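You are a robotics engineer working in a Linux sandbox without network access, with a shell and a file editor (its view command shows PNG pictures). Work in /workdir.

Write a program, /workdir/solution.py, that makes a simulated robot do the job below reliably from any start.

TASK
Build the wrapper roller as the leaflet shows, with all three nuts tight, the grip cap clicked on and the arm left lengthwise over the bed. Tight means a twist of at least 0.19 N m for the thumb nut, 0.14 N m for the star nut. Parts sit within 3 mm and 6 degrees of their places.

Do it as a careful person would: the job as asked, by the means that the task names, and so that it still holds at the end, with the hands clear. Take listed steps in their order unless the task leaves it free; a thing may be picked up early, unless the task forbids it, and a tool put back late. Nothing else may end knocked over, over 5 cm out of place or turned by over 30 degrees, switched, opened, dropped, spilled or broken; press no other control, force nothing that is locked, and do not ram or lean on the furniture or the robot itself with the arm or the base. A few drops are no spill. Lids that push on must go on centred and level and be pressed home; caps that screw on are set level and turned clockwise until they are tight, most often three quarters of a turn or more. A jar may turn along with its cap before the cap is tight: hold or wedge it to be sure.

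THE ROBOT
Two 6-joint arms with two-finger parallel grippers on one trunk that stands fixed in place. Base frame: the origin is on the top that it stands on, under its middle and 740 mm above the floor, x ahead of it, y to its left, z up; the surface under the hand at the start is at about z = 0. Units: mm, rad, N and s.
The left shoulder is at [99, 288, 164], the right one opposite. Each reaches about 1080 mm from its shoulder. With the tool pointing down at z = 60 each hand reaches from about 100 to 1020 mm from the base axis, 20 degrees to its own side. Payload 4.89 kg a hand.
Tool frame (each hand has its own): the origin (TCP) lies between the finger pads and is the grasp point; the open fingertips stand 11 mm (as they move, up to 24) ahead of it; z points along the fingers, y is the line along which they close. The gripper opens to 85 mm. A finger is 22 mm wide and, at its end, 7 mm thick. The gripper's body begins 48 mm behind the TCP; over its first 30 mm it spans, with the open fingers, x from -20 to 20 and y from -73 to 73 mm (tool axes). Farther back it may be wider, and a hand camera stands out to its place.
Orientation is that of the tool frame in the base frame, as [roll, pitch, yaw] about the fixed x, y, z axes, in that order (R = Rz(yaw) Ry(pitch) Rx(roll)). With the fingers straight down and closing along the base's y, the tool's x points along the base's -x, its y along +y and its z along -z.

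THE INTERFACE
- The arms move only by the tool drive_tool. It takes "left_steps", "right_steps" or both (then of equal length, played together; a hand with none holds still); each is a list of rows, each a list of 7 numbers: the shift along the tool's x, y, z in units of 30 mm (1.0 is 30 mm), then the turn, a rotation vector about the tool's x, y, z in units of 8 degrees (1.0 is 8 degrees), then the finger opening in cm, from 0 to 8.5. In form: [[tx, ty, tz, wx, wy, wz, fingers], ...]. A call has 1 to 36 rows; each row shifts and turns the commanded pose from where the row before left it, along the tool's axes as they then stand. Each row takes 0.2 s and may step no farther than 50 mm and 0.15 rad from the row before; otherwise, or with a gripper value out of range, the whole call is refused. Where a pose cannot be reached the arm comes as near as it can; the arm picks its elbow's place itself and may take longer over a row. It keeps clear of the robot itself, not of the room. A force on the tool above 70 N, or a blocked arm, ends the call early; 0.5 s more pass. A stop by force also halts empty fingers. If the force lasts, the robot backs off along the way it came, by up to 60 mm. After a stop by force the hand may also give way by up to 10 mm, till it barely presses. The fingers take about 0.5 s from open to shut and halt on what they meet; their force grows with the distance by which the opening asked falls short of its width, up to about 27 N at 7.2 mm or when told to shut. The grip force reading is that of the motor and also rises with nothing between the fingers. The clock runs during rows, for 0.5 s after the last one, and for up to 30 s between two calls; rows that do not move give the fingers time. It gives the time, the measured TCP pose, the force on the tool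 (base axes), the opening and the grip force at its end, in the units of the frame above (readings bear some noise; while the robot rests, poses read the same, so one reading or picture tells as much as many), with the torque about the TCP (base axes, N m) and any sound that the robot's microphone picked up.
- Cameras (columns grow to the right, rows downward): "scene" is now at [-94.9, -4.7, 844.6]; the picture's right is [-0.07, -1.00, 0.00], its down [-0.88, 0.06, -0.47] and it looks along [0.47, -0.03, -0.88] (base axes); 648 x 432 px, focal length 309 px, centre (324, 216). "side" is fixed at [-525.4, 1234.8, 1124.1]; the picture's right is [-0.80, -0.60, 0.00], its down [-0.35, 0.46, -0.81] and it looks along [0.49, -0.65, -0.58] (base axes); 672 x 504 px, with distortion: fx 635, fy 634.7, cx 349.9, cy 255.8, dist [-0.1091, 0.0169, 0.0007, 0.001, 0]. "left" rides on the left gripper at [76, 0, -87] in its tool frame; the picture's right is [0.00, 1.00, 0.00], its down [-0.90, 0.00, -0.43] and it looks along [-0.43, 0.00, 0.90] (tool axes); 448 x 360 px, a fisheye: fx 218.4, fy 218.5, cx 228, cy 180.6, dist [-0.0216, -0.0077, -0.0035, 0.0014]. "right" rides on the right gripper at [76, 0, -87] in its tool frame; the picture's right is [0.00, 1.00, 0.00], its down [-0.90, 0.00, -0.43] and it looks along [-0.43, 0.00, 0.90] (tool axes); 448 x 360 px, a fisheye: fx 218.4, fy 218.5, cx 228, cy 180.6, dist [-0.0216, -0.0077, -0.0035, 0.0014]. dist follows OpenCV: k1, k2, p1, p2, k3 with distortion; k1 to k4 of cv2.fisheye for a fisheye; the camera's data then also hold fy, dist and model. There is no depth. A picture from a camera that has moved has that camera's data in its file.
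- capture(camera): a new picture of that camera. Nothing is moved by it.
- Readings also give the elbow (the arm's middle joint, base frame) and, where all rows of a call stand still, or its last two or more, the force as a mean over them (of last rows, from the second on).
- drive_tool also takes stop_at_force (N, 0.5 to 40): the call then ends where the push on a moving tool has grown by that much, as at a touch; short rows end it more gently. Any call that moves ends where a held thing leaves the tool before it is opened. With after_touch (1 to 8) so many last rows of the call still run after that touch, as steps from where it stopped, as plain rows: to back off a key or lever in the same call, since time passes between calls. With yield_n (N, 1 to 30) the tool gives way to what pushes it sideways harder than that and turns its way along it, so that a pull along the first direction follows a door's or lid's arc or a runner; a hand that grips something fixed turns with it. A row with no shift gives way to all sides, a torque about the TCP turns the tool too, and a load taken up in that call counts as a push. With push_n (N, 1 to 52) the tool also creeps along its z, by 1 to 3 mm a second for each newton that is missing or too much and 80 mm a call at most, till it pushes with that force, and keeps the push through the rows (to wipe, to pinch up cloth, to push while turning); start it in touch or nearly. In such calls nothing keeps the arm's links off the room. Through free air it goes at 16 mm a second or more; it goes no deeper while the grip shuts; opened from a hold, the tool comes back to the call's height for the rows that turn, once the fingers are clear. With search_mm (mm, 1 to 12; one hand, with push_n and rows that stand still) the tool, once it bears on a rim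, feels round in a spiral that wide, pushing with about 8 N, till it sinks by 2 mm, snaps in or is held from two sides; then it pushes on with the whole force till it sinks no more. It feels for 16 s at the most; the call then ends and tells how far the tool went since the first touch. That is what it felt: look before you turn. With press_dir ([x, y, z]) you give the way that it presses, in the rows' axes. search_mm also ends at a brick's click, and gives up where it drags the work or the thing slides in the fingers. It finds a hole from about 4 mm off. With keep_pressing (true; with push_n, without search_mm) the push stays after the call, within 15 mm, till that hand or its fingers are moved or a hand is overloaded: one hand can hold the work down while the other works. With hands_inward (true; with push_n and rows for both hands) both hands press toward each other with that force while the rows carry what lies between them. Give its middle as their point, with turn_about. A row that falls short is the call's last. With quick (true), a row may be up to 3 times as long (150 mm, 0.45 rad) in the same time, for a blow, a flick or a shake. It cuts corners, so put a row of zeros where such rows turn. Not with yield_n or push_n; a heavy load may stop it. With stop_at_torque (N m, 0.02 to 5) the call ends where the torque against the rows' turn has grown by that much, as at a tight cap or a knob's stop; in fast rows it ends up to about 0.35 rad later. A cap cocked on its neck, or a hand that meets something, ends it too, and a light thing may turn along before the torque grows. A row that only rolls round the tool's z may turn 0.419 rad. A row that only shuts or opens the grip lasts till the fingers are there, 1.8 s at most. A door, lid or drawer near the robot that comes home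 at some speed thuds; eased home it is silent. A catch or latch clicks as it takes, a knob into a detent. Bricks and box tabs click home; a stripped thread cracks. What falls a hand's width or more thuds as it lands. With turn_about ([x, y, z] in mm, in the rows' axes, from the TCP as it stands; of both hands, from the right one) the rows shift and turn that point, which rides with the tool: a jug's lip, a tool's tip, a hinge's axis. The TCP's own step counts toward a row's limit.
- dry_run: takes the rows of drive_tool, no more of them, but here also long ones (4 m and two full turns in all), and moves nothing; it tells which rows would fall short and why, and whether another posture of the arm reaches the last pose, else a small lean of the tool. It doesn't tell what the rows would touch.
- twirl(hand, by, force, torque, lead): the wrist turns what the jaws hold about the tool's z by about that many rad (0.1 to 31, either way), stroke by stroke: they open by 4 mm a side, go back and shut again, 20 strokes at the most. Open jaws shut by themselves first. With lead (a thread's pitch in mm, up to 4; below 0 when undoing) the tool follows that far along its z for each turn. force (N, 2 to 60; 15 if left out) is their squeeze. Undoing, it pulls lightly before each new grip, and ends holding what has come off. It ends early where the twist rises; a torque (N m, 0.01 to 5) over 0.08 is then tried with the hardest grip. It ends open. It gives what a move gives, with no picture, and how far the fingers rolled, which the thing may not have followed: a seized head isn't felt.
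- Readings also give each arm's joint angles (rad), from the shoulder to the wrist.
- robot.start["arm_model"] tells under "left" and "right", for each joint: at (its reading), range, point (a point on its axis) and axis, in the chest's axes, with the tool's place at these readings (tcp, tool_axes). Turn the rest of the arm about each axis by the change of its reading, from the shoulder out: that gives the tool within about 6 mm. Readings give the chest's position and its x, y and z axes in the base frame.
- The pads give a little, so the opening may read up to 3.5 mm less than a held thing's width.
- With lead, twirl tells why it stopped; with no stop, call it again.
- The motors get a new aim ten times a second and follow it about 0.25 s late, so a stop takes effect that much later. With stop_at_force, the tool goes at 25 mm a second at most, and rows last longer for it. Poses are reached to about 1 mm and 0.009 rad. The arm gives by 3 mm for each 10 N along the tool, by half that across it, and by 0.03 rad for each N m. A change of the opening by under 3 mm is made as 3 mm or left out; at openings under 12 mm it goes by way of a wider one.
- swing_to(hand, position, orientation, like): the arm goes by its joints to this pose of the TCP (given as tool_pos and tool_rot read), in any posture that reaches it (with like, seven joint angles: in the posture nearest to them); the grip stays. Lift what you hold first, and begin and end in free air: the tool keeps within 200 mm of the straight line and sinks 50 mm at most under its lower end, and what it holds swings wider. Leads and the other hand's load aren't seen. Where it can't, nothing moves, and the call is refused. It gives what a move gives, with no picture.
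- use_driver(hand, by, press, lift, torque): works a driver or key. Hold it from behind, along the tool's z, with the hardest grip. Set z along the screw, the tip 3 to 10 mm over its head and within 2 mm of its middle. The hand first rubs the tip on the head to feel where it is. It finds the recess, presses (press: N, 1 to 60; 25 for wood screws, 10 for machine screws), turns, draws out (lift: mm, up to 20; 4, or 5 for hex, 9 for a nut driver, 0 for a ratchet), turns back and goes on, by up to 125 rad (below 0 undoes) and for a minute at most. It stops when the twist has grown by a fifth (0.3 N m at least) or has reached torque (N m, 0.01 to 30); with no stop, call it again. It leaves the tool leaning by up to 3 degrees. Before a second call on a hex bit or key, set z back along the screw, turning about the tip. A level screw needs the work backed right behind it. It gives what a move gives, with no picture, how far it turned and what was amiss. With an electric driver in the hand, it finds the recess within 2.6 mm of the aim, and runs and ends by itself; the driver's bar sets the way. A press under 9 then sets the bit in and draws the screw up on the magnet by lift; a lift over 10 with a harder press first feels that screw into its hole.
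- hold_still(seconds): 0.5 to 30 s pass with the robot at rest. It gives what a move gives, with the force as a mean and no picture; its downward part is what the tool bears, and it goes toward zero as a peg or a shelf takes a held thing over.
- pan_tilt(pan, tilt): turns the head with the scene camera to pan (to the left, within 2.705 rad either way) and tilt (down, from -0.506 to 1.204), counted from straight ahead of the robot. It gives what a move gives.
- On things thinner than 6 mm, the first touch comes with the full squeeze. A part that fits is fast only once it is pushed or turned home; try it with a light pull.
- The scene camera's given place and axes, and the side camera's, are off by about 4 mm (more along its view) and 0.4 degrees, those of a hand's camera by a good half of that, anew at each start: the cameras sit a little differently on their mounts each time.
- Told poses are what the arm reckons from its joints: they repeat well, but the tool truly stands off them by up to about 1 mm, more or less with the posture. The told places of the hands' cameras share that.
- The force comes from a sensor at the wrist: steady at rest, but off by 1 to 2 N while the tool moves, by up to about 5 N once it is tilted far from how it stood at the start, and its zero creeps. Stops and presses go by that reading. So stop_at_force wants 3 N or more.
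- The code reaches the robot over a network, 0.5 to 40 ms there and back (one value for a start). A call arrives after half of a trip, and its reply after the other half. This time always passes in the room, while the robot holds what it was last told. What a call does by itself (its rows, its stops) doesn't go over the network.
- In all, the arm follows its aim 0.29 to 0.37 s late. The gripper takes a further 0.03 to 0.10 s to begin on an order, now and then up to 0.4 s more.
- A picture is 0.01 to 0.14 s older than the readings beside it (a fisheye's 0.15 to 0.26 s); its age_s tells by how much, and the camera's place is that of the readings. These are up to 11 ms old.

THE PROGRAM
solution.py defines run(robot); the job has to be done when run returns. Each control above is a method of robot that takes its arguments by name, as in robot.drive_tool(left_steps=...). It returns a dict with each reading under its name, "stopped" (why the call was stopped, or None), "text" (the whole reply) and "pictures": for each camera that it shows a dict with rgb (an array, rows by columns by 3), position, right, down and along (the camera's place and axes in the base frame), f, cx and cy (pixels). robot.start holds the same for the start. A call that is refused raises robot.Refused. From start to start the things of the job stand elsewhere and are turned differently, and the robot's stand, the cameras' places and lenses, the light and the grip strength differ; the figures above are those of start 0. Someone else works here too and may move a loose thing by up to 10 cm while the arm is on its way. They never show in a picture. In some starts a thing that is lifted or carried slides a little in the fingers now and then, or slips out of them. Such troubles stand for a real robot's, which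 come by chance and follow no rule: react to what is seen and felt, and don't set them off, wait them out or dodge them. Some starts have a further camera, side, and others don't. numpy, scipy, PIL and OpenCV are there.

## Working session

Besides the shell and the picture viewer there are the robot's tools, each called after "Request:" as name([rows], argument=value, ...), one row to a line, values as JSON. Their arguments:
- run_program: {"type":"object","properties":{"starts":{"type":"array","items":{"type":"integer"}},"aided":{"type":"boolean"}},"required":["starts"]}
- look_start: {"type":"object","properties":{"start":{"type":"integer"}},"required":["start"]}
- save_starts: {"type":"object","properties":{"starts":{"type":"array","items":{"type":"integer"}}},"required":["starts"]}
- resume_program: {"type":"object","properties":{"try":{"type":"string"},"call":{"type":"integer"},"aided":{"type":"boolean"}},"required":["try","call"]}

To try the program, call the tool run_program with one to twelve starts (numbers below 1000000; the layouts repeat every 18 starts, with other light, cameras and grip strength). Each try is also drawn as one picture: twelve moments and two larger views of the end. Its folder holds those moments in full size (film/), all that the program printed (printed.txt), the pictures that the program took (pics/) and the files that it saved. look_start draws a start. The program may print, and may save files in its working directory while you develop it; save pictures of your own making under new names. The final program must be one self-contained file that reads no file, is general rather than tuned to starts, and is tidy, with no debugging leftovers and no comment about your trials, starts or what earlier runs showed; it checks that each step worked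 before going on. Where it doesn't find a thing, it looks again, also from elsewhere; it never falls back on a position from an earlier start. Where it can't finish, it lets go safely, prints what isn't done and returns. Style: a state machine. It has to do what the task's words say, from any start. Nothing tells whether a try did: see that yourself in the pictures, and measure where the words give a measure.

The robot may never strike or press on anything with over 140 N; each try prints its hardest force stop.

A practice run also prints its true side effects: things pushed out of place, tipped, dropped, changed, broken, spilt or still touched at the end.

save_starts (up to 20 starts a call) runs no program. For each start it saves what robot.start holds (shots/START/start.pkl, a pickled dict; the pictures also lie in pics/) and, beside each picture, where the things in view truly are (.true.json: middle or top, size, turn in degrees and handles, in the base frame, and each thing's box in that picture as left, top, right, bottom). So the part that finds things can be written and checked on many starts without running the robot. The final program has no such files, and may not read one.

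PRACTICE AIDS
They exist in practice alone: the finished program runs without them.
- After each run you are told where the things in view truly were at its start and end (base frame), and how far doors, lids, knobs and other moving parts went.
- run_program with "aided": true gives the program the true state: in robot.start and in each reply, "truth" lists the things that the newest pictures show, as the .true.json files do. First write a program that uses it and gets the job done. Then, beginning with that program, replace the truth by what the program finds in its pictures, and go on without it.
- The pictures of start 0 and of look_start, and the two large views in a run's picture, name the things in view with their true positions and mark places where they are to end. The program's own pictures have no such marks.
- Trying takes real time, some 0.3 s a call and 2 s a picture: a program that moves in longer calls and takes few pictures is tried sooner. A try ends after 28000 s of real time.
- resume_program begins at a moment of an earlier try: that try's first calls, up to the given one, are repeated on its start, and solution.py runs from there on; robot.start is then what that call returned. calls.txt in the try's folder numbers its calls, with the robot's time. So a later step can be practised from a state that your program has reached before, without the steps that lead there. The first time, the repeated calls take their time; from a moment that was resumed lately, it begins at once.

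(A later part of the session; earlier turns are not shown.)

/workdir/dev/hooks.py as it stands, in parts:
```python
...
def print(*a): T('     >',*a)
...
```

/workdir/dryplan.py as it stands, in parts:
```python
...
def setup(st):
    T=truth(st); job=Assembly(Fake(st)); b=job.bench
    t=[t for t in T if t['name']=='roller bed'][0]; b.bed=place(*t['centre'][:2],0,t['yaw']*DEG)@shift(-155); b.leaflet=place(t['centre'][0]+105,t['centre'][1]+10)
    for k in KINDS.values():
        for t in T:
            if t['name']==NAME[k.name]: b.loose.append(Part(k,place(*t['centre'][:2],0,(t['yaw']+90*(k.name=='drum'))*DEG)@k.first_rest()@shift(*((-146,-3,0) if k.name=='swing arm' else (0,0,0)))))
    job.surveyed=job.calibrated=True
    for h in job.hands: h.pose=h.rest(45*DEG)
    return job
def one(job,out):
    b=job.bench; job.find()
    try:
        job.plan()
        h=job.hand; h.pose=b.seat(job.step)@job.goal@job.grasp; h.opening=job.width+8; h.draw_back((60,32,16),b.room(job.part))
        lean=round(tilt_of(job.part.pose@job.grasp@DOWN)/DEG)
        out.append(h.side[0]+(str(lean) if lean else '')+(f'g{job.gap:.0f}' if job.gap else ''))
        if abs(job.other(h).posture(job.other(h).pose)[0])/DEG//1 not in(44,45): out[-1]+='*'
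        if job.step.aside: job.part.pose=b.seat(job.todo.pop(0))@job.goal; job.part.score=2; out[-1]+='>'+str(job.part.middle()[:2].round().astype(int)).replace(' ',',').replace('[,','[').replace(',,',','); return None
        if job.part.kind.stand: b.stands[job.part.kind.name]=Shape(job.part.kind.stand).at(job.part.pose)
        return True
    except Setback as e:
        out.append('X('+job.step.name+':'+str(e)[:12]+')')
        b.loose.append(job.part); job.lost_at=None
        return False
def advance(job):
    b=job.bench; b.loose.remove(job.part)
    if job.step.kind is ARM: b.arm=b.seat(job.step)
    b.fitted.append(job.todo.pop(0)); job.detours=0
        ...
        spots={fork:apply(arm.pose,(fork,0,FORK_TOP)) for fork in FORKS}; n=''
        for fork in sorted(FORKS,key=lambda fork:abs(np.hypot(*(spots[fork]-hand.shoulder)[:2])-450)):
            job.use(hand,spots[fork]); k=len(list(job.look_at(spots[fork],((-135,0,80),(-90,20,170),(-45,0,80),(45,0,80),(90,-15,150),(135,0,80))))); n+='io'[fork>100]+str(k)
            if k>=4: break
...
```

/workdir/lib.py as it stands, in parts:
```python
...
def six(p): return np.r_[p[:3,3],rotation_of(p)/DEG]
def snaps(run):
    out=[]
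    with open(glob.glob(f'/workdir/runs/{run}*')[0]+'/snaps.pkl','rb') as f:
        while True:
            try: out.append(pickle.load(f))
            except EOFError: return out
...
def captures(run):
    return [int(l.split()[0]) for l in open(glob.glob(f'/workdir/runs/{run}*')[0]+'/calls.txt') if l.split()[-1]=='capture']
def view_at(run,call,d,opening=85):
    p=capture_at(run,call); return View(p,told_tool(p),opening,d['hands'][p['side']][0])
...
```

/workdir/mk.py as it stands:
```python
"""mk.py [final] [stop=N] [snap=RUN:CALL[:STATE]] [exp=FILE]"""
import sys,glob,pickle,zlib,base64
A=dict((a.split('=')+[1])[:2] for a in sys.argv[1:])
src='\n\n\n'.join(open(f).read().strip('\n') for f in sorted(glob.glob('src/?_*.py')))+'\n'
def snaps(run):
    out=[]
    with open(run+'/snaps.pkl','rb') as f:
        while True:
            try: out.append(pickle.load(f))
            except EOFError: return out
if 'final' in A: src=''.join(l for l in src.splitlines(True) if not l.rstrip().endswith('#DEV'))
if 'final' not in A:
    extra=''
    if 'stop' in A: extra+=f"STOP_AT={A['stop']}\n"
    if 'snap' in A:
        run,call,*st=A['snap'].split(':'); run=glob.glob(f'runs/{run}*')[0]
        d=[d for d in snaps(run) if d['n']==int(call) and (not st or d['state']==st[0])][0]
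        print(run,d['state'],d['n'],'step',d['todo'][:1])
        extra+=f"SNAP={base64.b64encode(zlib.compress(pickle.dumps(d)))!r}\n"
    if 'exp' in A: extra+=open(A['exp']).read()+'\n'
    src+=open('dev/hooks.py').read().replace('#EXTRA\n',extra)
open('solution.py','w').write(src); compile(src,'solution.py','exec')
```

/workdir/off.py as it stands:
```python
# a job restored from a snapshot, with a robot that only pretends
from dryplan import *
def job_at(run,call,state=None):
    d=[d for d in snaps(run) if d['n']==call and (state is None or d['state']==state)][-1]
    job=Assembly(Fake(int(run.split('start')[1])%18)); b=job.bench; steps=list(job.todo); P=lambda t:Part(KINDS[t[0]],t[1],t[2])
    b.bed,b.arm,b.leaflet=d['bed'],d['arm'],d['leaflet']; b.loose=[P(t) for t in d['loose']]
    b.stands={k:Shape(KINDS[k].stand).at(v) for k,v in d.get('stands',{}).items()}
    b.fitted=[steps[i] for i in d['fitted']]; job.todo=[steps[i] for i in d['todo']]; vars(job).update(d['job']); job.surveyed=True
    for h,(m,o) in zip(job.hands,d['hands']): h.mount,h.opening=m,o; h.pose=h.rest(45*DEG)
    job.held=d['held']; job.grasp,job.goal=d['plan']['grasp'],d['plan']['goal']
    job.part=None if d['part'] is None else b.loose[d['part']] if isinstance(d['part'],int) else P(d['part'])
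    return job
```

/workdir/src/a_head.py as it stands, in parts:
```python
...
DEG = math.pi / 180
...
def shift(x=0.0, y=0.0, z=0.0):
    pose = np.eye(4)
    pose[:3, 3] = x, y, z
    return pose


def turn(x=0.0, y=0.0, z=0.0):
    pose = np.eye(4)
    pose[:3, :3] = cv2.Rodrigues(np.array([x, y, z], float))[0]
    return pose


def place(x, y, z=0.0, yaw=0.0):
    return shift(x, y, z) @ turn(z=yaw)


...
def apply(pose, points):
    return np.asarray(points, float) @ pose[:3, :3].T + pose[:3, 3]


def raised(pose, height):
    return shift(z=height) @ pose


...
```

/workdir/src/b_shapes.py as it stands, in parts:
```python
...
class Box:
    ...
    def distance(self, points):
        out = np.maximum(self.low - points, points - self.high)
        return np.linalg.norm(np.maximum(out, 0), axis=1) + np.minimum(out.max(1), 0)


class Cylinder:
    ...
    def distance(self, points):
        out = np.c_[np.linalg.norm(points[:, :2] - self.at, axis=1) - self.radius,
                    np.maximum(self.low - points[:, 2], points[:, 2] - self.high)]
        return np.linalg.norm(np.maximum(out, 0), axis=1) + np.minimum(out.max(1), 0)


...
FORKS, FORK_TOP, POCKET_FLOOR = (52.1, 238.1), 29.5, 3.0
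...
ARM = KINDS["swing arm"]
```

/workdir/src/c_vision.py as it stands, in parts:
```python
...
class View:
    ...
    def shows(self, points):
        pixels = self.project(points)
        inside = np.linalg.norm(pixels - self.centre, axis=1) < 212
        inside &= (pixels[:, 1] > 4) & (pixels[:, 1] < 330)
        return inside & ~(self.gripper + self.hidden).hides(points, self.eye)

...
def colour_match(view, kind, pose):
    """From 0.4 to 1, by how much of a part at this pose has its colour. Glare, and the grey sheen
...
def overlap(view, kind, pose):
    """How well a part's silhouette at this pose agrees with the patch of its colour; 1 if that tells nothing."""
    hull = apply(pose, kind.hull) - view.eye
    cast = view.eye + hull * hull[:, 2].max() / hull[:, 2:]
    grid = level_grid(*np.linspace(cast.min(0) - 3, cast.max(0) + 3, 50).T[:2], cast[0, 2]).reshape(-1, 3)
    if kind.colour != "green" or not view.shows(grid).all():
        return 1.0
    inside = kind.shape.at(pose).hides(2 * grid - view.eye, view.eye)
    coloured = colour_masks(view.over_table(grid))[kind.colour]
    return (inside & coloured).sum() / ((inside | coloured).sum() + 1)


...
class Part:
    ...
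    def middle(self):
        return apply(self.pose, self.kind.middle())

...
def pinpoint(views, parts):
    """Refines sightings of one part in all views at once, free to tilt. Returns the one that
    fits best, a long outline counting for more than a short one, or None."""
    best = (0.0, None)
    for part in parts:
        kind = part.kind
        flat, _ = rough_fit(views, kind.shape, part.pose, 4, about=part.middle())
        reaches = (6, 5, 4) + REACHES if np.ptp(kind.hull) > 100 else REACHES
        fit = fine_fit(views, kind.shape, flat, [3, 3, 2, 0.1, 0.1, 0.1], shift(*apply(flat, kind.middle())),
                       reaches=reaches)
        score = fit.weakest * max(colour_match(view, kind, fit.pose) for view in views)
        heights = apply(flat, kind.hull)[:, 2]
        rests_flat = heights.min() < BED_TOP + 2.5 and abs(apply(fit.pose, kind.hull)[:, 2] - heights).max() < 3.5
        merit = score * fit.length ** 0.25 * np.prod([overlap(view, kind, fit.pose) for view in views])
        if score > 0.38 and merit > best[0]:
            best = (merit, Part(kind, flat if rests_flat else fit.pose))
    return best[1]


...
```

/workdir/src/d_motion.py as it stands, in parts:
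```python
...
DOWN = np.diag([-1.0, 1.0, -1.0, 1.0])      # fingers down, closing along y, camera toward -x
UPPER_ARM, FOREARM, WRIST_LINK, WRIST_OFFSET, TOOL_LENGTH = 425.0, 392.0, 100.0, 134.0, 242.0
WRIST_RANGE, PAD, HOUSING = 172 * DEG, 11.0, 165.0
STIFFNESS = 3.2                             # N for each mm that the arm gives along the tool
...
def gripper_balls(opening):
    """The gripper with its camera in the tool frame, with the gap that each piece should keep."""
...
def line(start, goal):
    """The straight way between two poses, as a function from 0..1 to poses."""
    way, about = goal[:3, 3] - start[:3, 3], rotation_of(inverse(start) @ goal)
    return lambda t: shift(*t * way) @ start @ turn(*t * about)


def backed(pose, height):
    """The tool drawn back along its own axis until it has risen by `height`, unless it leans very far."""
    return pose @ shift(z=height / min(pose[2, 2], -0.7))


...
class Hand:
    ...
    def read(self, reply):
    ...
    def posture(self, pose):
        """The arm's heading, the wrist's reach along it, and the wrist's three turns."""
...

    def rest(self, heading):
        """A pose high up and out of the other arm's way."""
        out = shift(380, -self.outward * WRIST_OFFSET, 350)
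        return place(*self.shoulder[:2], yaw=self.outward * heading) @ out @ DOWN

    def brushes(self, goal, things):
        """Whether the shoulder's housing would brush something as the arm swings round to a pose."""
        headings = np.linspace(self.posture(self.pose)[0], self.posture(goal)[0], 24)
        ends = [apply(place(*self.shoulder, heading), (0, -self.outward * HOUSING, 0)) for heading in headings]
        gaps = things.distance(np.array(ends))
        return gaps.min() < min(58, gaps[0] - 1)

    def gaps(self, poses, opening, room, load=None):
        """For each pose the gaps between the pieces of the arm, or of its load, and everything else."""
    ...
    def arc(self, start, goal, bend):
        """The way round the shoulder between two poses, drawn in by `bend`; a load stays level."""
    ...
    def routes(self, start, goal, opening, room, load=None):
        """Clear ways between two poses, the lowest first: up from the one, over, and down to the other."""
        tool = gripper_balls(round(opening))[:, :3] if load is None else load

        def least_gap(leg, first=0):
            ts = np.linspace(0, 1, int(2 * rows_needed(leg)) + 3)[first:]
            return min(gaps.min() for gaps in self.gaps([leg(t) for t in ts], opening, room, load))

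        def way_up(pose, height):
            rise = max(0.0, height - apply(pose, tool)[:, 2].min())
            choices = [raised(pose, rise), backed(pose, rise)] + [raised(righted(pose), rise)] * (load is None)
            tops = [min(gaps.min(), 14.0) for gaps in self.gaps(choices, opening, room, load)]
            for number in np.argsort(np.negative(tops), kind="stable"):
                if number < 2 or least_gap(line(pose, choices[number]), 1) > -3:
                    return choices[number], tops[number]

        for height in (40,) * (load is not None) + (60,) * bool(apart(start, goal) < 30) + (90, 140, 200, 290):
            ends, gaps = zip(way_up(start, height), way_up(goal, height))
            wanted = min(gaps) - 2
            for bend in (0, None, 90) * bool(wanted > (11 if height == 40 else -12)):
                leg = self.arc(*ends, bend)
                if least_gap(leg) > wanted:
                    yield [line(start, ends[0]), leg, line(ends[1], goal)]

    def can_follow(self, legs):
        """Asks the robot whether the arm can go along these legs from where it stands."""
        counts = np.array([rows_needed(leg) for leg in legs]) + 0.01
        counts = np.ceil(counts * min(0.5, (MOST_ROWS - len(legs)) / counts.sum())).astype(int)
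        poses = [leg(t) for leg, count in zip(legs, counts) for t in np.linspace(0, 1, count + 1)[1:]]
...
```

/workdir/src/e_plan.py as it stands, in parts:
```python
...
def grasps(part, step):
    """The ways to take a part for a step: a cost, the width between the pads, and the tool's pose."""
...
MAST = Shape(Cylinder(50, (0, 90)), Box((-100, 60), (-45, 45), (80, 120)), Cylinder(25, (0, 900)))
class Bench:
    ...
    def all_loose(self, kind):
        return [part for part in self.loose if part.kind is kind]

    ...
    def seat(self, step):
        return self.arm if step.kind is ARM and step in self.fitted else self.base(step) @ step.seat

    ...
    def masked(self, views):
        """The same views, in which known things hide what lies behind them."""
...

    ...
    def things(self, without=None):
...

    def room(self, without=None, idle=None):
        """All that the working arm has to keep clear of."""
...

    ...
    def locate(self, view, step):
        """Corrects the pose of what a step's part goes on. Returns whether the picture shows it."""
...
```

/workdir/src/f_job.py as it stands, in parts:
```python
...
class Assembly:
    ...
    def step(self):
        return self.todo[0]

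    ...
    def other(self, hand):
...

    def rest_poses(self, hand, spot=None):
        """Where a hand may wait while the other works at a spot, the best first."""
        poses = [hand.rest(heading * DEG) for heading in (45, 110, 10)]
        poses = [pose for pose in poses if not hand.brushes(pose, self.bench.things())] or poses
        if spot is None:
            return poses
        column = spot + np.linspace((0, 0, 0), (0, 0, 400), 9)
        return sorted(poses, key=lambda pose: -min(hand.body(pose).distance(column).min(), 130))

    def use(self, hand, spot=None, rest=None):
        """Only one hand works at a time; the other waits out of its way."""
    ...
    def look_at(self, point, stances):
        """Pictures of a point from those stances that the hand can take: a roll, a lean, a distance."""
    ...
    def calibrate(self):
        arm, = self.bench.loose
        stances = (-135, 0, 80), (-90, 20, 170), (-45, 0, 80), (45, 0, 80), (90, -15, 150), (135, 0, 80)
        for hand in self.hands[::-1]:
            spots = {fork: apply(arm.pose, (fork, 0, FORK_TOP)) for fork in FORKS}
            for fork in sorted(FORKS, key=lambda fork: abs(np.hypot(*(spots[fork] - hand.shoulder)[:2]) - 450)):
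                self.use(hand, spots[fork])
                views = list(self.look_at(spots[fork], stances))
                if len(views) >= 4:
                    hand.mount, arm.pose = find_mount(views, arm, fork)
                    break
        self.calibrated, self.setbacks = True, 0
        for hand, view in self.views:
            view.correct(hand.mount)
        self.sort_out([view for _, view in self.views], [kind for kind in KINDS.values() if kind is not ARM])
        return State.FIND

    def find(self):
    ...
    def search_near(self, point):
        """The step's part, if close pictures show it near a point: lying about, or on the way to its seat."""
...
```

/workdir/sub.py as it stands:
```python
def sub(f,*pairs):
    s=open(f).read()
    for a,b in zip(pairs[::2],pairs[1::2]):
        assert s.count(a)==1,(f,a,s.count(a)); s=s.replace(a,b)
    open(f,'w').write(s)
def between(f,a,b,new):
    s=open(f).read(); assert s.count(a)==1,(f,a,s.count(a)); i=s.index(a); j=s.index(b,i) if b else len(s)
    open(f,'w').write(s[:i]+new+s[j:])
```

```bash
cd /workdir && grep -n "PLAN" runs/034_start33/trace.txt | head -3 | cut -c1-200; grep -n "dry\|PLAN" runs/039_start51/trace.txt | sed -n 1,14p | cut -c1-220; cat > t14.py <<'E'
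from dryplan import *
def rest(self,heading,z,r=380): return place(*self.shoulder[:2], yaw=self.outward * heading) @ shift(r, -self.outward * WRIST_OFFSET, z) @ DOWN
for st,pose in ((15,None),(15,place(169,-157,12,-70*DEG)),(11,None),(11,place(171,-166,12,-70.6*DEG)),(14,place(109,50,12,-80*DEG)),(1,place(192,-23,12,-82*DEG))):
  job=setup(st); b=job.bench
  job.find(); advance(job); job.find(); part=job.part; step=job.step; L,R=job.hands
  if pose is not None: part.pose=pose
  h,o=L,R; out=[]
  _,w,g=grasps(part,step)[0]; goal=b.seat(step)@g
  for hd,z in ((45,350),(110,350),(10,350),(10,520),(10,600),(0,600),(20,600),(45,600)):
    body=o.body(rest(o,hd*DEG,z))
    out.append((hd,z,round(min(x.min() for x in h.gaps([backed(part.pose@g,k) for k in(2.5,30,60)],29,body))),round(min(x.min() for x in h.gaps([raised(goal,k) for k in(2.5,30,75)],29,body)))))
  print(st,out)
E
python3 t14.py
```

```text
66:178   256 PLAN right part [346.1  117.98  -0.  ] grasp [ 0.   0.  25.2  0.   0.   0. ] pick [ 49.3 594.5   0.    0.   40.7] goal [  0.   0.   0.   0.   0. 120.] cpu 0.5
90:199   298 PLAN left part [ 167.03 -158.91   13.51] grasp [167.   31.   26.8   0.    0.    0. ] pick [-64.55 735.73  -0.42  -0.43  -5.07] goal [ 32.19  94.64   0.    -0.     0.   -40.  ] cpu 0.3
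107:219   337 PLAN left part [251.09 271.54   0.  ] grasp [167.   31.   26.8   0.    0.    0. ] pick [-15.35 388.24   0.    -0.   -24.66] goal [0. 0. 0. 0. 0. 0.] cpu 0.1
12: 86   120   dry right hand would fall short: row 3, 4, 5, 6, 7, 8, 9 (row 3: the arm would meet the other arm; short by 9.0 mm and 0.017 rad; no clear posture reaches the last 
13: 87   120   dry right hand would fall short: row 5, 6, 7, 8 (row 5: the arm would meet the other arm; short by 21.0 mm and 0.052 rad; no clear posture reaches the last pose fro
14: 88   120   dry right hand would fall short: row 3, 4, 5, 6, 7, 8, 9, 10, 11, 12 (row 3: the arm would meet the other arm; short by 49.0 mm and 0.07 rad; no clear posture reach
16:125   179   dry right hand would fall short: row 5, 6 (row 5: the arm would meet the robot's body; short by 17.0 mm and 0.122 rad; no clear posture reaches the last pose from h
17:126   179   dry right hand would fall short: row 5, 6 (row 5: the arm would meet the robot's body; short by 12.0 mm and 0.087 rad; no clear posture reaches the last pose from h
22:168   247 PLAN right part [345.1  117.24  -0.  ] grasp [ 0.   0.  25.2  0.   0.   0. ] pick [ 49.34 593.3    0.     0.    40.67] goal [  0.   0.   0.   0.   0. 120.] cpu 0.6
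48:188   286   dry right hand would fall short: row 17, 18, 19, 20, 21, 22, 23, 24, 25, 26, 27, 28, 29 (row 17: the arm would meet the robot's body; short by 15.0 mm and 0.087 rad
49:189   286 PLAN right part [ 168.85 -157.23   13.29] grasp [178.55  31.    26.55   0.    50.     0.  ] pick [-44.12 235.55  46.81  19.42 -17.45] goal [ 282.33   55.98    0.     -0.     -0.   -160.  ] cpu 0.3
62:201   304   dry right hand would fall short: row 6, 7, 8 (row 6: the arm would meet the robot's body; short by 0.0 mm and 0.157 rad; no clear posture reaches the last pose from
63:202   304   dry right hand would fall short: row 6, 7, 8 (row 6: the arm would meet the robot's body; short by 0.0 mm and 0.157 rad; no clear posture reaches the last pose from
64:206   308   dry right hand would fall short: row 13, 14 (row 13: the arm would meet the robot's body; short by 5.0 mm and 0.297 rad; no clear posture reaches the last pose from
65:207   308   dry right hand would fall short: row 13, 14 (row 13: the arm would meet the robot's body; short by 5.0 mm and 0.297 rad; no clear posture reaches the last pose from
70:211   314   dry right hand would fall short: row 5 (row 5: the arm would meet the robot's body; short by 53.0 mm and 0.192 rad; another posture of the arm reaches the last pose
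71:213   314   dry right hand would fall short: row 12, 13, 14, 15, 16, 17, 18, 19, 20, 21, 22, 23, 24 (row 12: the arm would meet the robot's body; short by 17.0 mm and 0.105 rad
15 [(45, 350, -22, 151), (110, 350, 28, 147), (10, 350, 43, -66), (10, 520, 43, 65), (10, 600, 43, 141), (0, 600, 66, 130), (20, 600, 20, 166), (45, 600, -22, 142)]
15 [(45, 350, -23, 151), (110, 350, 16, 147), (10, 350, 51, -66), (10, 520, 51, 65), (10, 600, 46, 141), (0, 600, 66, 130), (20, 600, 27, 166), (45, 600, -23, 142)]
11 [(45, 350, -23, 175), (110, 350, 13, 174), (10, 350, 51, -55), (10, 520, 51, 69), (10, 600, 45, 144), (0, 600, 65, 131), (20, 600, 27, 172), (45, 600, -23, 167)]
11 [(45, 350, -24, 175), (110, 350, 8, 174), (10, 350, 54, -55), (10, 520, 53, 69), (10, 600, 42, 144), (0, 600, 63, 131), (20, 600, 25, 172), (45, 600, -24, 167)]
14 [(45, 350, 78, 201), (110, 350, 196, 251), (10, 350, 91, 167), (10, 520, 91, 222), (10, 600, 91, 222), (0, 600, 100, 222), (20, 600, 87, 212), (45, 600, 104, 205)]
1 [(45, 350, 57, 192), (110, 350, 125, 223), (10, 350, 71, 84), (10, 520, 71, 156), (10, 600, 71, 213), (0, 600, 88, 173), (20, 600, 59, 211), (45, 600, 59, 192)]
```

View /workdir/start0/pics/000_side.png

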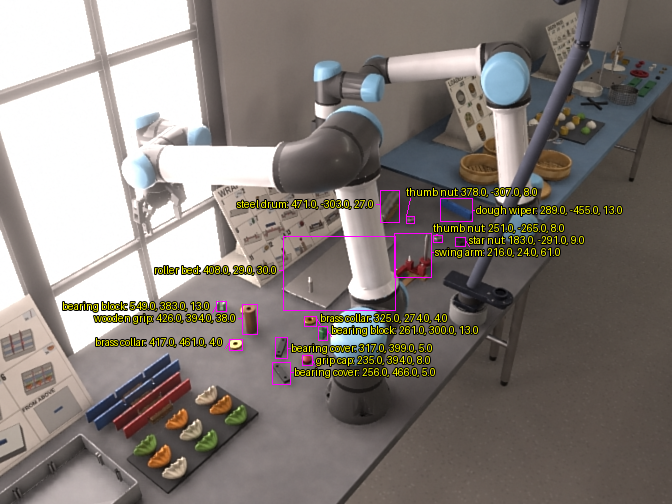

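```bash
cd /workdir && python3 - <<'E'
exec(open('sub.py').read())
sub('src/d_motion.py','''    def rest(self, heading):
        """A pose high up and out of the other arm's way."""
        out = shift(380, -self.outward * WRIST_OFFSET, 350)
''','''    def rest(self, heading, height=350):
        """A pose high up and out of the other arm's way."""
        out = shift(380, -self.outward * WRIST_OFFSET, height)
''','PAD, HOUSING = 172 * DEG, 11.0, 165.0','PAD, HOUSING = 172 * DEG, 11.0, 163.0')
sub('src/f_job.py','''        poses = [hand.rest(heading * DEG) for heading in (45, 110, 10)]
        poses = [pose for pose in poses if not hand.brushes(pose, self.bench.things())] or poses
        if spot is None:
            return poses
        column = spot + np.linspace((0, 0, 0), (0, 0, 400), 9)
        return sorted(poses, key=lambda pose: -min(hand.body(pose).distance(column).min(), 130))
''','''        def drawbacks(pose):
            gap = 0 if spot is None else hand.body(pose).distance(spot + np.linspace((0, 0, 0), (0, 0, 400), 9)).min()
            return hand.brushes(pose, self.bench.things()), -min(gap, 130)

        return sorted([hand.rest(45 * DEG), hand.rest(110 * DEG), hand.rest(0, 600)], key=drawbacks)
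''','''            spots = {fork: apply(arm.pose, (fork, 0, FORK_TOP)) for fork in FORKS}
            for fork in sorted(FORKS, key=lambda fork: abs(np.hypot(*(spots[fork] - hand.shoulder)[:2]) - 450)):
                self.use(hand, spots[fork])
                views = list(self.look_at(spots[fork], stances))
''','''            spots = {fork: apply(arm.pose, (fork, 0, FORK_TOP)) for fork in FORKS}
            forks = sorted(FORKS, key=lambda fork: abs(np.hypot(*(spots[fork] - hand.shoulder)[:2]) - 450))
            for rest, fork in itertools.product(self.rest_poses(self.other(hand), spots[forks[0]]), forks):
                self.use(hand, rest=rest)
                views = list(self.look_at(spots[fork], stances))
''')
sub('dryplan.py','''        for fork in sorted(FORKS,key=lambda fork:abs(np.hypot(*(spots[fork]-hand.shoulder)[:2])-450)):
            job.use(hand,spots[fork]);''','''        forks=sorted(FORKS,key=lambda fork:abs(np.hypot(*(spots[fork]-hand.shoulder)[:2])-450))
        for rest,fork in itertools.product(job.rest_poses(job.other(hand),spots[forks[0]]),forks):
            job.use(hand,rest=rest); n+='^' if rest[2,3]>500 else '*' if abs(job.other(hand).posture(rest)[0])>1 else '';''',
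"if abs(job.other(h).posture(job.other(h).pose)[0])/DEG//1 not in(44,45): out[-1]+='*'","if abs(job.other(h).posture(job.other(h).pose)[0])/DEG//1 not in(44,45): out[-1]+='*' if job.other(h).pose[2,3]<500 else '^'",
"    job.surveyed=job.calibrated=True\n","    job.surveyed=job.calibrated=True\n    if st in(1,14): b.all_loose(ARM)[0].pose={1:place(192,-23,12,-82*DEG),14:place(109,50,12,-80*DEG)}[st]\n")
E
(python3 dryplan.py 15 0 1 2 3 4 5 6 7 > d1.txt 2>&1 &) ; python3 dryplan.py 14 11 8 9 10 12 13 16 17 > d2.txt 2>&1; sleep 8; cat d1.txt d2.txt
```

```text
15 i6 ^i4 r l^ r r r32 r32 r rg24 r r r r r25 r r* 9
0 o6 o4 l l l l* l32 l32 r15 rg8 l l15 r r l25 l r^ 8
1 i6 i4 l r l r l32 r32 r rg8 l35 r^ l^ r15>[360,-602] r r25 l r* 9
2 o6 o6 r* r l15 r l32 l32 l^ rg18 l l r r l25 l r^ 9
3 i6 i6 l15 l l r l32 l32 r rg8 l r* r r l25 l r^ 8
4 o6 o4 l l l r l32 l32 l* rg8 l l l r l25 l r^ 9
5 i6 i6 l l l15 r l32 r32* l^ rg8 l l r r l25 l l 9
6 i6 o5 l15 l l r l32 l32 r rg8 l l r r l25 l r* 9
7 i6 i4 l l l r l32 l32 l^ rg8 l l r r l25 l r* 8
14 i5 i2o0*i2*o2^i1^o0 l l l15 r25>[390,-548] r l32 l32 r15 rg18 r^ l l^ r25>[375,-548] r l25 l l15>[405,352] l 38
11 i6 ^i4 r15 l^ r r r32 r32 r rg18 r r r r15>[360,-599] r r25 r r* 10
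8 i6 i4 l l l r l32 l32 r rg8 l l r r r25* l l 8
9 i6 i6 l15 l l l^ l32 l32 r15 rg8 l r^ r r r25 l l 8
10 o6 o6 l l r^ r l32 l32 l^ rg8 r^ l r r l25 l l 8
12 i6 i5 r15 l l15 r l32 l32 l* rg8 l l r r l25 r^ l 10
13 i6 i6 l l l r l32 l32 r15 rg8 l l r r l25 l r 9
16 i6 i5 l l l l^ l32 l32 l^ rg8 l r^ r r r25 l r^ 8
17 o6 o6 l l r* r l32 l32 l* rg8 l l l r l25 l l 8
```

```bash
cd /workdir && cat > t14.py <<'E'
from dryplan import *
job=setup(14); b=job.bench; arm,=b.all_loose(ARM); L,R=job.hands; nb=len(gripper_balls(85))
for fork in FORKS:
  p=apply(arm.pose,(fork,0,FORK_TOP)); heading=L.posture(shift(*p)@DOWN)[0]
  for rest in job.rest_poses(R,p)[:2]:
    job.use(L,rest=rest)
    for roll,lean,back in ((-135,0,80),(-90,20,170),(-45,0,80),(45,0,80),(90,-15,150),(135,0,80)):
        t=place(*p,heading+roll*DEG)@turn(y=lean*DEG)@DOWN; poses=[t@shift(z=-back-m) for m in(0,25,50,100)]
        print(fork,round(R.posture(rest)[0]/DEG),roll,[(round(g.min()),int(g.argmin())-nb) for g in L.gaps(poses,85,b.room())],[round(g.min()) for g in L.gaps(poses,85,MAST)],[round(g.min()) for g in L.gaps(poses,85,b.idle)])
E
python3 t14.py; sed -n 1,12p runs/039_start68/trace.txt | cut -c1-200
```

```text
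52.1 -45 -135 [(18, 15), (18, 15), (18, 15), (18, 15)] [18, 18, 18, 18] [172, 168, 164, 155]
52.1 -45 -90 [(-70, 15), (-64, 15), (-57, 15), (-65, 12)] [-70, -64, -57, -65] [123, 118, 112, 102]
52.1 -45 -45 [(7, -141), (17, -141), (18, 15), (18, 15)] [7, 17, 18, 18] [172, 168, 164, 155]
52.1 -45 45 [(-7, -153), (-7, -153), (-7, -153), (-7, -153)] [-7, -7, -7, -7] [172, 168, 164, 155]
52.1 -45 90 [(-65, 15), (-70, 15), (-74, 15), (-77, 15)] [-65, -70, -74, -77] [129, 121, 115, 102]
52.1 -45 135 [(7, -27), (17, -27), (18, 15), (18, 15)] [7, 17, 18, 18] [163, 157, 152, 141]
52.1 -110 -135 [(18, 15), (18, 15), (18, 15), (18, 15)] [18, 18, 18, 18] [255, 242, 230, 210]
52.1 -110 -90 [(-70, 15), (-64, 15), (-57, 15), (-65, 12)] [-70, -64, -57, -65] [186, 176, 167, 155]
52.1 -110 -45 [(7, -141), (17, -141), (18, 15), (18, 15)] [7, 17, 18, 18] [255, 242, 230, 210]
52.1 -110 45 [(-7, -153), (-7, -153), (-7, -153), (-7, -153)] [-7, -7, -7, -7] [255, 242, 230, 210]
52.1 -110 90 [(-65, 15), (-70, 15), (-74, 15), (-77, 15)] [-65, -70, -74, -77] [195, 183, 172, 157]
52.1 -110 135 [(7, -27), (17, -27), (18, 15), (18, 15)] [7, 17, 18, 18] [255, 242, 230, 210]
238.1 -110 -135 [(12, -28), (22, -28), (44, -28), (56, 17)] [58, 58, 58, 58] [114, 110, 90, 56]
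238.1 -110 -90 [(35, 6), (30, 6), (24, 6), (15, 6)] [35, 30, 24, 15] [61, 45, 32, 17]
238.1 -110 -45 [(29, -104), (36, -104), (52, -104), (56, 17)] [58, 58, 58, 58] [123, 110, 90, 56]
238.1 -110 45 [(12, -142), (22, -142), (44, -142), (56, 17)] [58, 58, 58, 58] [114, 110, 90, 56]
238.1 -110 90 [(40, 13), (41, 13), (26, 17), (-1, 17)] [40, 41, 42, 43] [62, 43, 26, -1]
238.1 -110 135 [(29, -66), (36, -66), (52, -66), (56, 17)] [58, 58, 58, 58] [88, 97, 90, 56]
238.1 0 -135 [(4, -96), (8, -96), (19, -96), (21, -96)] [58, 58, 58, 58] [4, 8, 19, 21]
238.1 0 -90 [(-49, 17), (-48, 17), (-44, 17), (-50, -88)] [35, 30, 24, 15] [-49, -48, -44, -50]
238.1 0 -45 [(29, -104), (35, 17), (36, 17), (37, 17)] [58, 58, 58, 58] [35, 35, 36, 37]
238.1 0 45 [(4, -58), (8, -58), (19, -58), (21, -58)] [58, 58, 58, 58] [4, 8, 19, 21]
238.1 0 90 [(-43, 17), (-43, 17), (-47, 17), (-50, 17)] [40, 41, 42, 43] [-43, -43, -47, -50]
238.1 0 135 [(-8, -153), (-7, -153), (-5, -153), (-2, -153)] [58, 58, 58, 58] [-8, -7, -5, -2]
  0     0 SURVEY wall 0 cpu 0
 41    47 CALIBRATE wall 78 cpu 8
 59    78    fit 1 find_mount q=0.70 w=0.67 seen=1.00 d= [ 0.21  0.18  0.15 -0.05 -0.35  0.01] at [109.63  49.68  12.15] -79.9 mount [-0.18  0.44 -2.14 -0.02  0.02 -0.03]
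 92   135    fit 2 find_mount q=0.71 w=0.64 seen=1.00 d= [-0.27  1.84  0.    0.19 -0.06 -0.3 ] at [109.43  49.84  12.15] -80.0 mount [-0.75  1.72 -3.24 -0.38  0.36  0.27]
 92   135 loose [('swing', 138, -93, np.float64(0.62)), ('colla', 140, 106, np.float64(0.82)), ('colla', 331, 420, np.float64(0.74)), ('colla', 99, 212, np.float64(0.68)), ('star ', 151, -508, np.floa
 92   135 ===== 0 lower pivot collar
 93   135   dry right hand would fall short: row 6, 7, 8, 9 (row 6: the arm would meet the other arm; short by 6.0 mm and 0.017 rad; no clear posture reaches the last pose from
 94   135   dry right hand would fall short: row 6, 7, 8 (row 6: the arm would meet the other arm; short by 46.0 mm and 0.105 rad; no clear posture reaches the last pose from h
 95   135   dry right hand would fall short: row 4, 5, 6, 7, 8, 9, 10, 11, 12 (row 4: the arm would meet the other arm; short by 8.0 mm and 0.017 rad; no clear posture reaches 
102   159 PLAN left part [140.41 105.53  -0.  ] grasp [ 0.   0.  25.2  0.   0.   0. ] pick [-51.25 295.56   0.     0.   -38.76] goal [ 0.  0.  0.  0.  0. 60.] cpu 0.6
102   159 PICK wall 233 cpu 23
104   166    l drive 31  [138.7, 105.8, 86.4] F [0.08, -0.06, -0.08] M [-0.02, 0.07, 0.01] w 47.1  
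```

```bash
cd /workdir && cat > t14.py <<'E'
from dryplan import *
job=setup(14); b=job.bench; arm,=b.all_loose(ARM); L,R=job.hands; nb=len(gripper_balls(85))
st=((-135,0,80),(-90,20,170),(-45,0,80),(45,0,80),(90,-15,150),(135,0,80))
for fork,rest in ((FORKS[0],45),(FORKS[1],45),(FORKS[1],110)):
    p=apply(arm.pose,(fork,0,FORK_TOP)); heading=L.posture(shift(*p)@DOWN)[0]
    job.use(L,rest=R.rest(rest*DEG))
    for s in st:
        start=L.pose; ok=list(job.look_at(p,[s]))
        t=place(*p,heading+s[0]*DEG)@turn(y=s[1]*DEG)@DOWN@shift(z=-s[2]-25); info=''
        if not ok:
            for bend in (0,None,90):
                leg=L.arc(raised(start,60),raised(t,60),bend); g=L.gaps([leg(x) for x in np.linspace(0,1,20)],85,b.room()); i=np.argmin([x.min() for x in g])
                info+=f' {bend}: {g[i].min():.0f}@{i} ball {g[i].argmin()-nb} mast {L.gaps([leg(i/19)],85,MAST)[0].min():.0f}'
        print(fork,rest,s,ok,L.pose[:3,3].round(),np.round(np.array(L.posture(L.pose))*[57,1,57,57,57]),info)
E
python3 t14.py
```

```text
52.1 45 (-135, 0, 80) [1] [118.  -1. 122.] [ -63.  404.    0.   -0. -134.] 
52.1 45 (-90, 20, 170) [] [118.  -1. 122.] [ -63.  404.    0.   -0. -134.]  0: -78@16 ball 15 mast -78 None: -81@16 ball 15 mast -81 90: -81@15 ball 17 mast -81
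52.1 45 (-45, 0, 80) [1] [118.  -1. 146.] [-63. 404.   0.  -0. -45.] 
52.1 45 (45, 0, 80) [] [118.  -1. 146.] [-63. 404.   0.  -0. -45.]  0: -7@19 ball -153 mast -7 None: -7@19 ball -153 mast -7 90: -7@19 ball -153 mast -7
52.1 45 (90, -15, 150) [] [118.  -1. 146.] [-63. 404.   0.  -0. -45.]  0: -70@19 ball 15 mast -70 None: -70@19 ball 15 mast -70 90: -72@18 ball 16 mast -72
52.1 45 (135, 0, 80) [] [118.  -1. 146.] [-63. 404.   0.  -0. -45.]  0: -16@11 ball -153 mast -16 None: -16@11 ball -153 mast -16 90: -29@15 ball -153 mast -29
238.1 45 (-135, 0, 80) [] [118.  -1. 146.] [-63. 404.   0.  -0. -45.]  0: -9@19 ball 17 mast 58 None: -9@19 ball 17 mast 58 90: -9@19 ball 17 mast 58
238.1 45 (-90, 20, 170) [] [118.  -1. 146.] [-63. 404.   0.  -0. -45.]  0: -34@18 ball 17 mast 36 None: -36@17 ball 17 mast 29 90: -70@14 ball 13 mast -70
238.1 45 (-45, 0, 80) [] [118.  -1. 146.] [-63. 404.   0.  -0. -45.]  0: -9@19 ball 17 mast 58 None: -9@19 ball 17 mast 58 90: -9@19 ball 17 mast 58
238.1 45 (45, 0, 80) [] [118.  -1. 146.] [-63. 404.   0.  -0. -45.]  0: -9@19 ball 17 mast 58 None: -9@19 ball 17 mast 58 90: -9@19 ball 17 mast 58
238.1 45 (90, -15, 150) [] [118.  -1. 146.] [-63. 404.   0.  -0. -45.]  0: -54@19 ball 17 mast 41 None: -54@19 ball 17 mast 41 90: -54@14 ball 13 mast -54
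238.1 45 (135, 0, 80) [] [118.  -1. 146.] [-63. 404.   0.  -0. -45.]  0: -31@19 ball -153 mast 58 None: -31@19 ball -153 mast 58 90: -31@19 ball -153 mast 58
238.1 110 (-135, 0, 80) [] [118.  -1. 146.] [-63. 404.   0.  -0. -45.]  0: 7@7 ball 13 mast 7 None: 7@7 ball 13 mast 7 90: -5@14 ball 13 mast -5
238.1 110 (-90, 20, 170) [] [118.  -1. 146.] [-63. 404.   0.  -0. -45.]  0: -32@9 ball 13 mast -32 None: -28@9 ball 13 mast -28 90: -70@14 ball 13 mast -70
238.1 110 (-45, 0, 80) [] [118.  -1. 146.] [-63. 404.   0.  -0. -45.]  0: 7@7 ball 13 mast 7 None: 7@7 ball 13 mast 7 90: -5@14 ball 13 mast -5
238.1 110 (45, 0, 80) [] [118.  -1. 146.] [-63. 404.   0.  -0. -45.]  0: 7@7 ball 13 mast 7 None: 7@7 ball 13 mast 7 90: -5@14 ball 13 mast -5
238.1 110 (90, -15, 150) [1] [ 114. -198.  186.] [-78. 627.   3.  15.  99.] 
238.1 110 (135, 0, 80) [1] [ 150. -184.  122.] [-68. 597.   0.  -0. 134.] 
```

```bash
cd /workdir && python3 - <<'E'
exec(open('sub.py').read())
sub('src/d_motion.py','''        """Clear ways between two poses, the lowest first: up from the one, over, and down to the other."""
''','''        """Clear ways between two poses: up from the one, over, and down to the other. The lowest
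        come first, and those with little room to spare last."""
''','''        for height in (40,) * (load is not None) + (60,)''','''        tight = []
        for height in (40,) * (load is not None) + (60,)''',
'''            for bend in (0, None, 90) * bool(wanted > (11 if height == 40 else -12)):
                leg = self.arc(*ends, bend)
                if least_gap(leg) > wanted:
                    yield [line(start, ends[0]), leg, line(ends[1], goal)]
''','''            for bend in (0, None, 90) * bool(wanted > (11 if height == 40 else -12)):
                legs = [line(start, ends[0]), self.arc(*ends, bend), line(ends[1], goal)]
                gap = least_gap(legs[1])
                if gap > wanted:
                    yield legs
                elif gap > 4 and height > 60:
                    tight.append((gap, legs))
        yield from (legs for _, legs in sorted(tight, key=lambda way: -way[0]))
''')
E
(python3 dryplan.py 15 0 1 2 3 4 5 6 7 > d1.txt 2>&1 &) ; python3 dryplan.py 14 11 8 9 10 12 13 16 17 > d2.txt 2>&1; sleep 8; cat d1.txt d2.txt
```

```text
15 i6 ^i4 r l^ r r r32 r32 r rg24 r r r r r25 r r* 9
0 o6 o4 l l l l* l32 l32 r15 rg8 l l15 r r l25 l r^ 8
1 i6 i4 l r l r l32 r32 r rg8 l35 r^ l^ r15>[360,-602] r r25 l r* 9
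2 o6 o6 r* r l15 r l32 l32 l^ rg18 l l r r l25 l r^ 9
3 i6 i6 l15 l l r l32 l32 r rg8 l r* r r l25 l r^ 8
4 o6 o4 l l l r l32 l32 l* rg8 l l l r l25 l r^ 9
5 i6 i6 l l l15 r l32 r32* l^ rg8 l l r r l25 l l 8
6 i6 o5 l15 l l r l32 l32 r rg8 l l r r l25 l r* 8
7 i6 i4 l l l r l32 l32 l^ rg8 l l r r l25 l r* 8
14 i5 i2o0*i2*o6 r l l15 r25>[390,-548] r l32 l32 r15 rg18 r^ l l^ r25>[375,-548] r l25 l r* 16
11 i6 ^i4 r15 l^ r r r32 r32 r rg18 r r r r15>[360,-599] r r25 r r* 10
8 i6 i4 l l l r l32 l32 r rg8 l l r r r25* l l 8
9 i6 i6 l15 l l l^ l32 l32 r15 rg8 l r^ r r r25 l l 8
10 o6 o6 l l r^ r l32 l32 l^ rg8 r^ l r r l25 l l 8
12 i6 i5 r15 l l15 r l32 l32 l* rg8 l l r r l25 r^ l 9
13 i6 i6 l l l r l32 l32 r15 rg8 l l r r l25 l r 9
16 i6 i5 l l l l^ l32 l32 l^ rg8 l r^ r r r25 l r^ 8
17 o6 o6 l l r* r l32 l32 l* rg8 l l l r l25 l l 8
```

```bash
cd /workdir && cat > t15.py <<'E'
from off import *
import re
_ff=fine_fit; log=[]
def fine_fit(views,shape,*a,**k):
    f=_ff(views,shape,*a,**k)
    if sys._getframe(1).f_code.co_name=='pinpoint': log.append(f)
    return f
import lib; lib.fine_fit=fine_fit
for a in sys.argv[1:]:
    run,call=a.split(':'); call=int(call)
    d=[d for d in snaps(run) if d['n']<=call and d['state']=='SEARCH'][-1]
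    job=job_at(run,d['n'],'SEARCH'); c=[x for x in captures(run) if x<=call][-3:]
    views=[view_at(run,x,d,85) for x in c]
    job.look_down=lambda *a:views; job.nearest_hand=lambda p:None
    point=np.mean([apply(v.tool,(0,0,150)) for v in views],0); log.clear(); t0=time.time()
    p=job.search_near(point); k=job.step.kind
    mv=job.bench.masked(views)
    sc=sorted(((f.weakest*max(colour_match(v,k,f.pose) for v in mv),f.length,apply(f.pose,k.middle()).round().tolist()) for f in log),reverse=True)[:1]
    print(a,k.name,None if p is None else (p.middle().round(),p.pose[2,:3].round(1)),[(round(s,2),round(l),m) for s,l,m in sc],round(time.time()-t0),flush=True)
E
python3 t15.py 039_start53:534 039_start46:442 039_start46:525 038_start50:149 039_start49:474 039_start49:511 032_start40:570 034_start42:351 039_start49:276 039_start60:368 039_start51:210 032_start29:583 037_start52:153 039_start60:521 2>&1 | tail -20
cat > t16.py <<'E'
from off import *
run='039_start53'; d=[d for d in snaps(run) if d['n']>=624][0]; job=job_at(run,d['n'],d['state']); v=view_at(run,623,d,22) if 623 in captures(run) else view_at(run,624,d,22)
for i in range(60):
    job.bench.locate(v,job.bench.fitted[-1])
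    if i%15==14: R=job.bench.arm[:3,:3]; print(six(job.bench.arm),abs(R@R.T-np.eye(3)).max())
E
python3 t16.py
```

```text
039_start53:534 bearing block (array([291., 377.,  13.]), array([-0., -0.,  1.])) [(np.float64(0.63), 277, [291.0, 376.0, 14.0])] 3
039_start46:442 bearing block (array([485., 312.,  13.]), array([ 0., -0.,  1.])) [(np.float64(0.65), 353, [484.0, 312.0, 14.0])] 2
039_start46:525 drum (array([413.,  59.,  38.]), array([-0.1,  0. ,  1. ])) [(np.float64(0.65), 827, [413.0, 59.0, 38.0])] 2
038_start50:149 swing arm (array([253., -62.,  69.]), array([ 0., -0.,  1.])) [(np.float64(0.66), 3003, [253.0, -62.0, 69.0])] 11
039_start49:474 thumb nut (array([436.,  46.,  66.]), array([0., 0., 1.])) [(np.float64(0.58), 294, [436.0, 46.0, 66.0])] 3
039_start49:511 thumb nut (array([435.,  46.,  67.]), array([-0. ,  0.1,  1. ])) [(np.float64(0.63), 292, [435.0, 46.0, 67.0])] 3
032_start40:570 cap (array([369., -57., 124.]), array([-0.,  0.,  1.])) [(np.float64(0.82), 341, [369.0, -57.0, 124.0])] 1
034_start42:351 cover None [(np.float64(0.14), 229, [60.0, 341.0, 8.0])] 1
039_start49:276 wiper (array([ 243., -368.,    7.]), array([0., 1., 0.])) [(np.float64(0.86), 713, [243.0, -368.0, 9.0])] 1
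039_start60:368 wiper (array([  41., -133.,   13.]), array([-0.,  0.,  1.])) [(np.float64(0.81), 757, [42.0, -134.0, 12.0])] 1
039_start51:210 swing arm (array([ 222., -296.,   65.]), array([0., 0., 1.])) [(np.float64(0.69), 2932, [222.0, -296.0, 65.0])] 6
032_start29:583 collar (array([647.,  26.,   4.]), array([-0., -0.,  1.])) [(np.float64(0.81), 272, [646.0, 26.0, 4.0])] 1
037_start52:153 collar (array([43., 98.,  4.]), array([-0.,  0.,  1.])) [(np.float64(0.73), 274, [43.0, 97.0, 5.0])] 1
039_start60:521 cover (array([583., 391.,   5.]), array([-0., -0.,  1.])) [(np.float64(0.54), 457, [582.0, 391.0, 6.0])] 1
[423.51 188.93  17.78  -0.    -0.   -94.9 ] 1.17991949544205e-10
[423.51 188.93  17.78  -0.    -0.   -94.9 ] 1.1799139443269269e-10
[423.51 188.93  17.78  -0.    -0.   -94.9 ] 1.1798673149598926e-10
[423.51 188.93  17.78  -0.    -0.   -94.9 ] 1.1798284571540307e-10
```

```bash
cd /workdir && python3 - <<'E'
exec(open('sub.py').read())
sub('src/c_vision.py','''    """How well a part's silhouette at this pose agrees with the patch of its colour; 1 if that tells nothing."""
''','''    """How well a part's silhouette at this pose agrees with the patch of its colour."""
''','''    if kind.colour != "green" or not view.shows(grid).all():
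        return 1.0
''','''    if not view.shows(grid).all():
        return 0.8
''','''        merit = score * fit.length ** 0.25 * np.prod([overlap(view, kind, fit.pose) for view in views])
        if score > 0.38 and merit > best[0]:
''','''        merit = score * fit.length ** 0.25
        if kind.name == "bearing block":       # its inner edges are too faint to tell which way up it is
            merit *= np.prod([overlap(view, kind, fit.pose) for view in views])
        if score > 0.45 and merit > best[0]:
''')
E
python3 t15.py 039_start53:534 036_start32:263 031_start21:533; python3 mk.py final && cp solution.py final_040.py && python3 mk.py && rm -rf src_bak_040 && cp -r src src_bak_040 && python3 -c "import ast;ast.parse(open('solution.py').read())"
```

```text
039_start53:534 bearing block (array([291., 377.,  13.]), array([-0., -0.,  1.])) [(np.float64(0.63), 277, [291.0, 376.0, 14.0])] 3
036_start32:263 bearing block (array([ 34., 126.,  13.]), array([-0.,  0.,  1.])) [(np.float64(0.62), 212, [34.0, 126.0, 15.0])] 2
031_start21:533 bearing block (array([228.,  97.,   7.]), array([ 1., -0.,  0.])) [(np.float64(0.64), 364, [228.0, 97.0, 8.0])] 2
```

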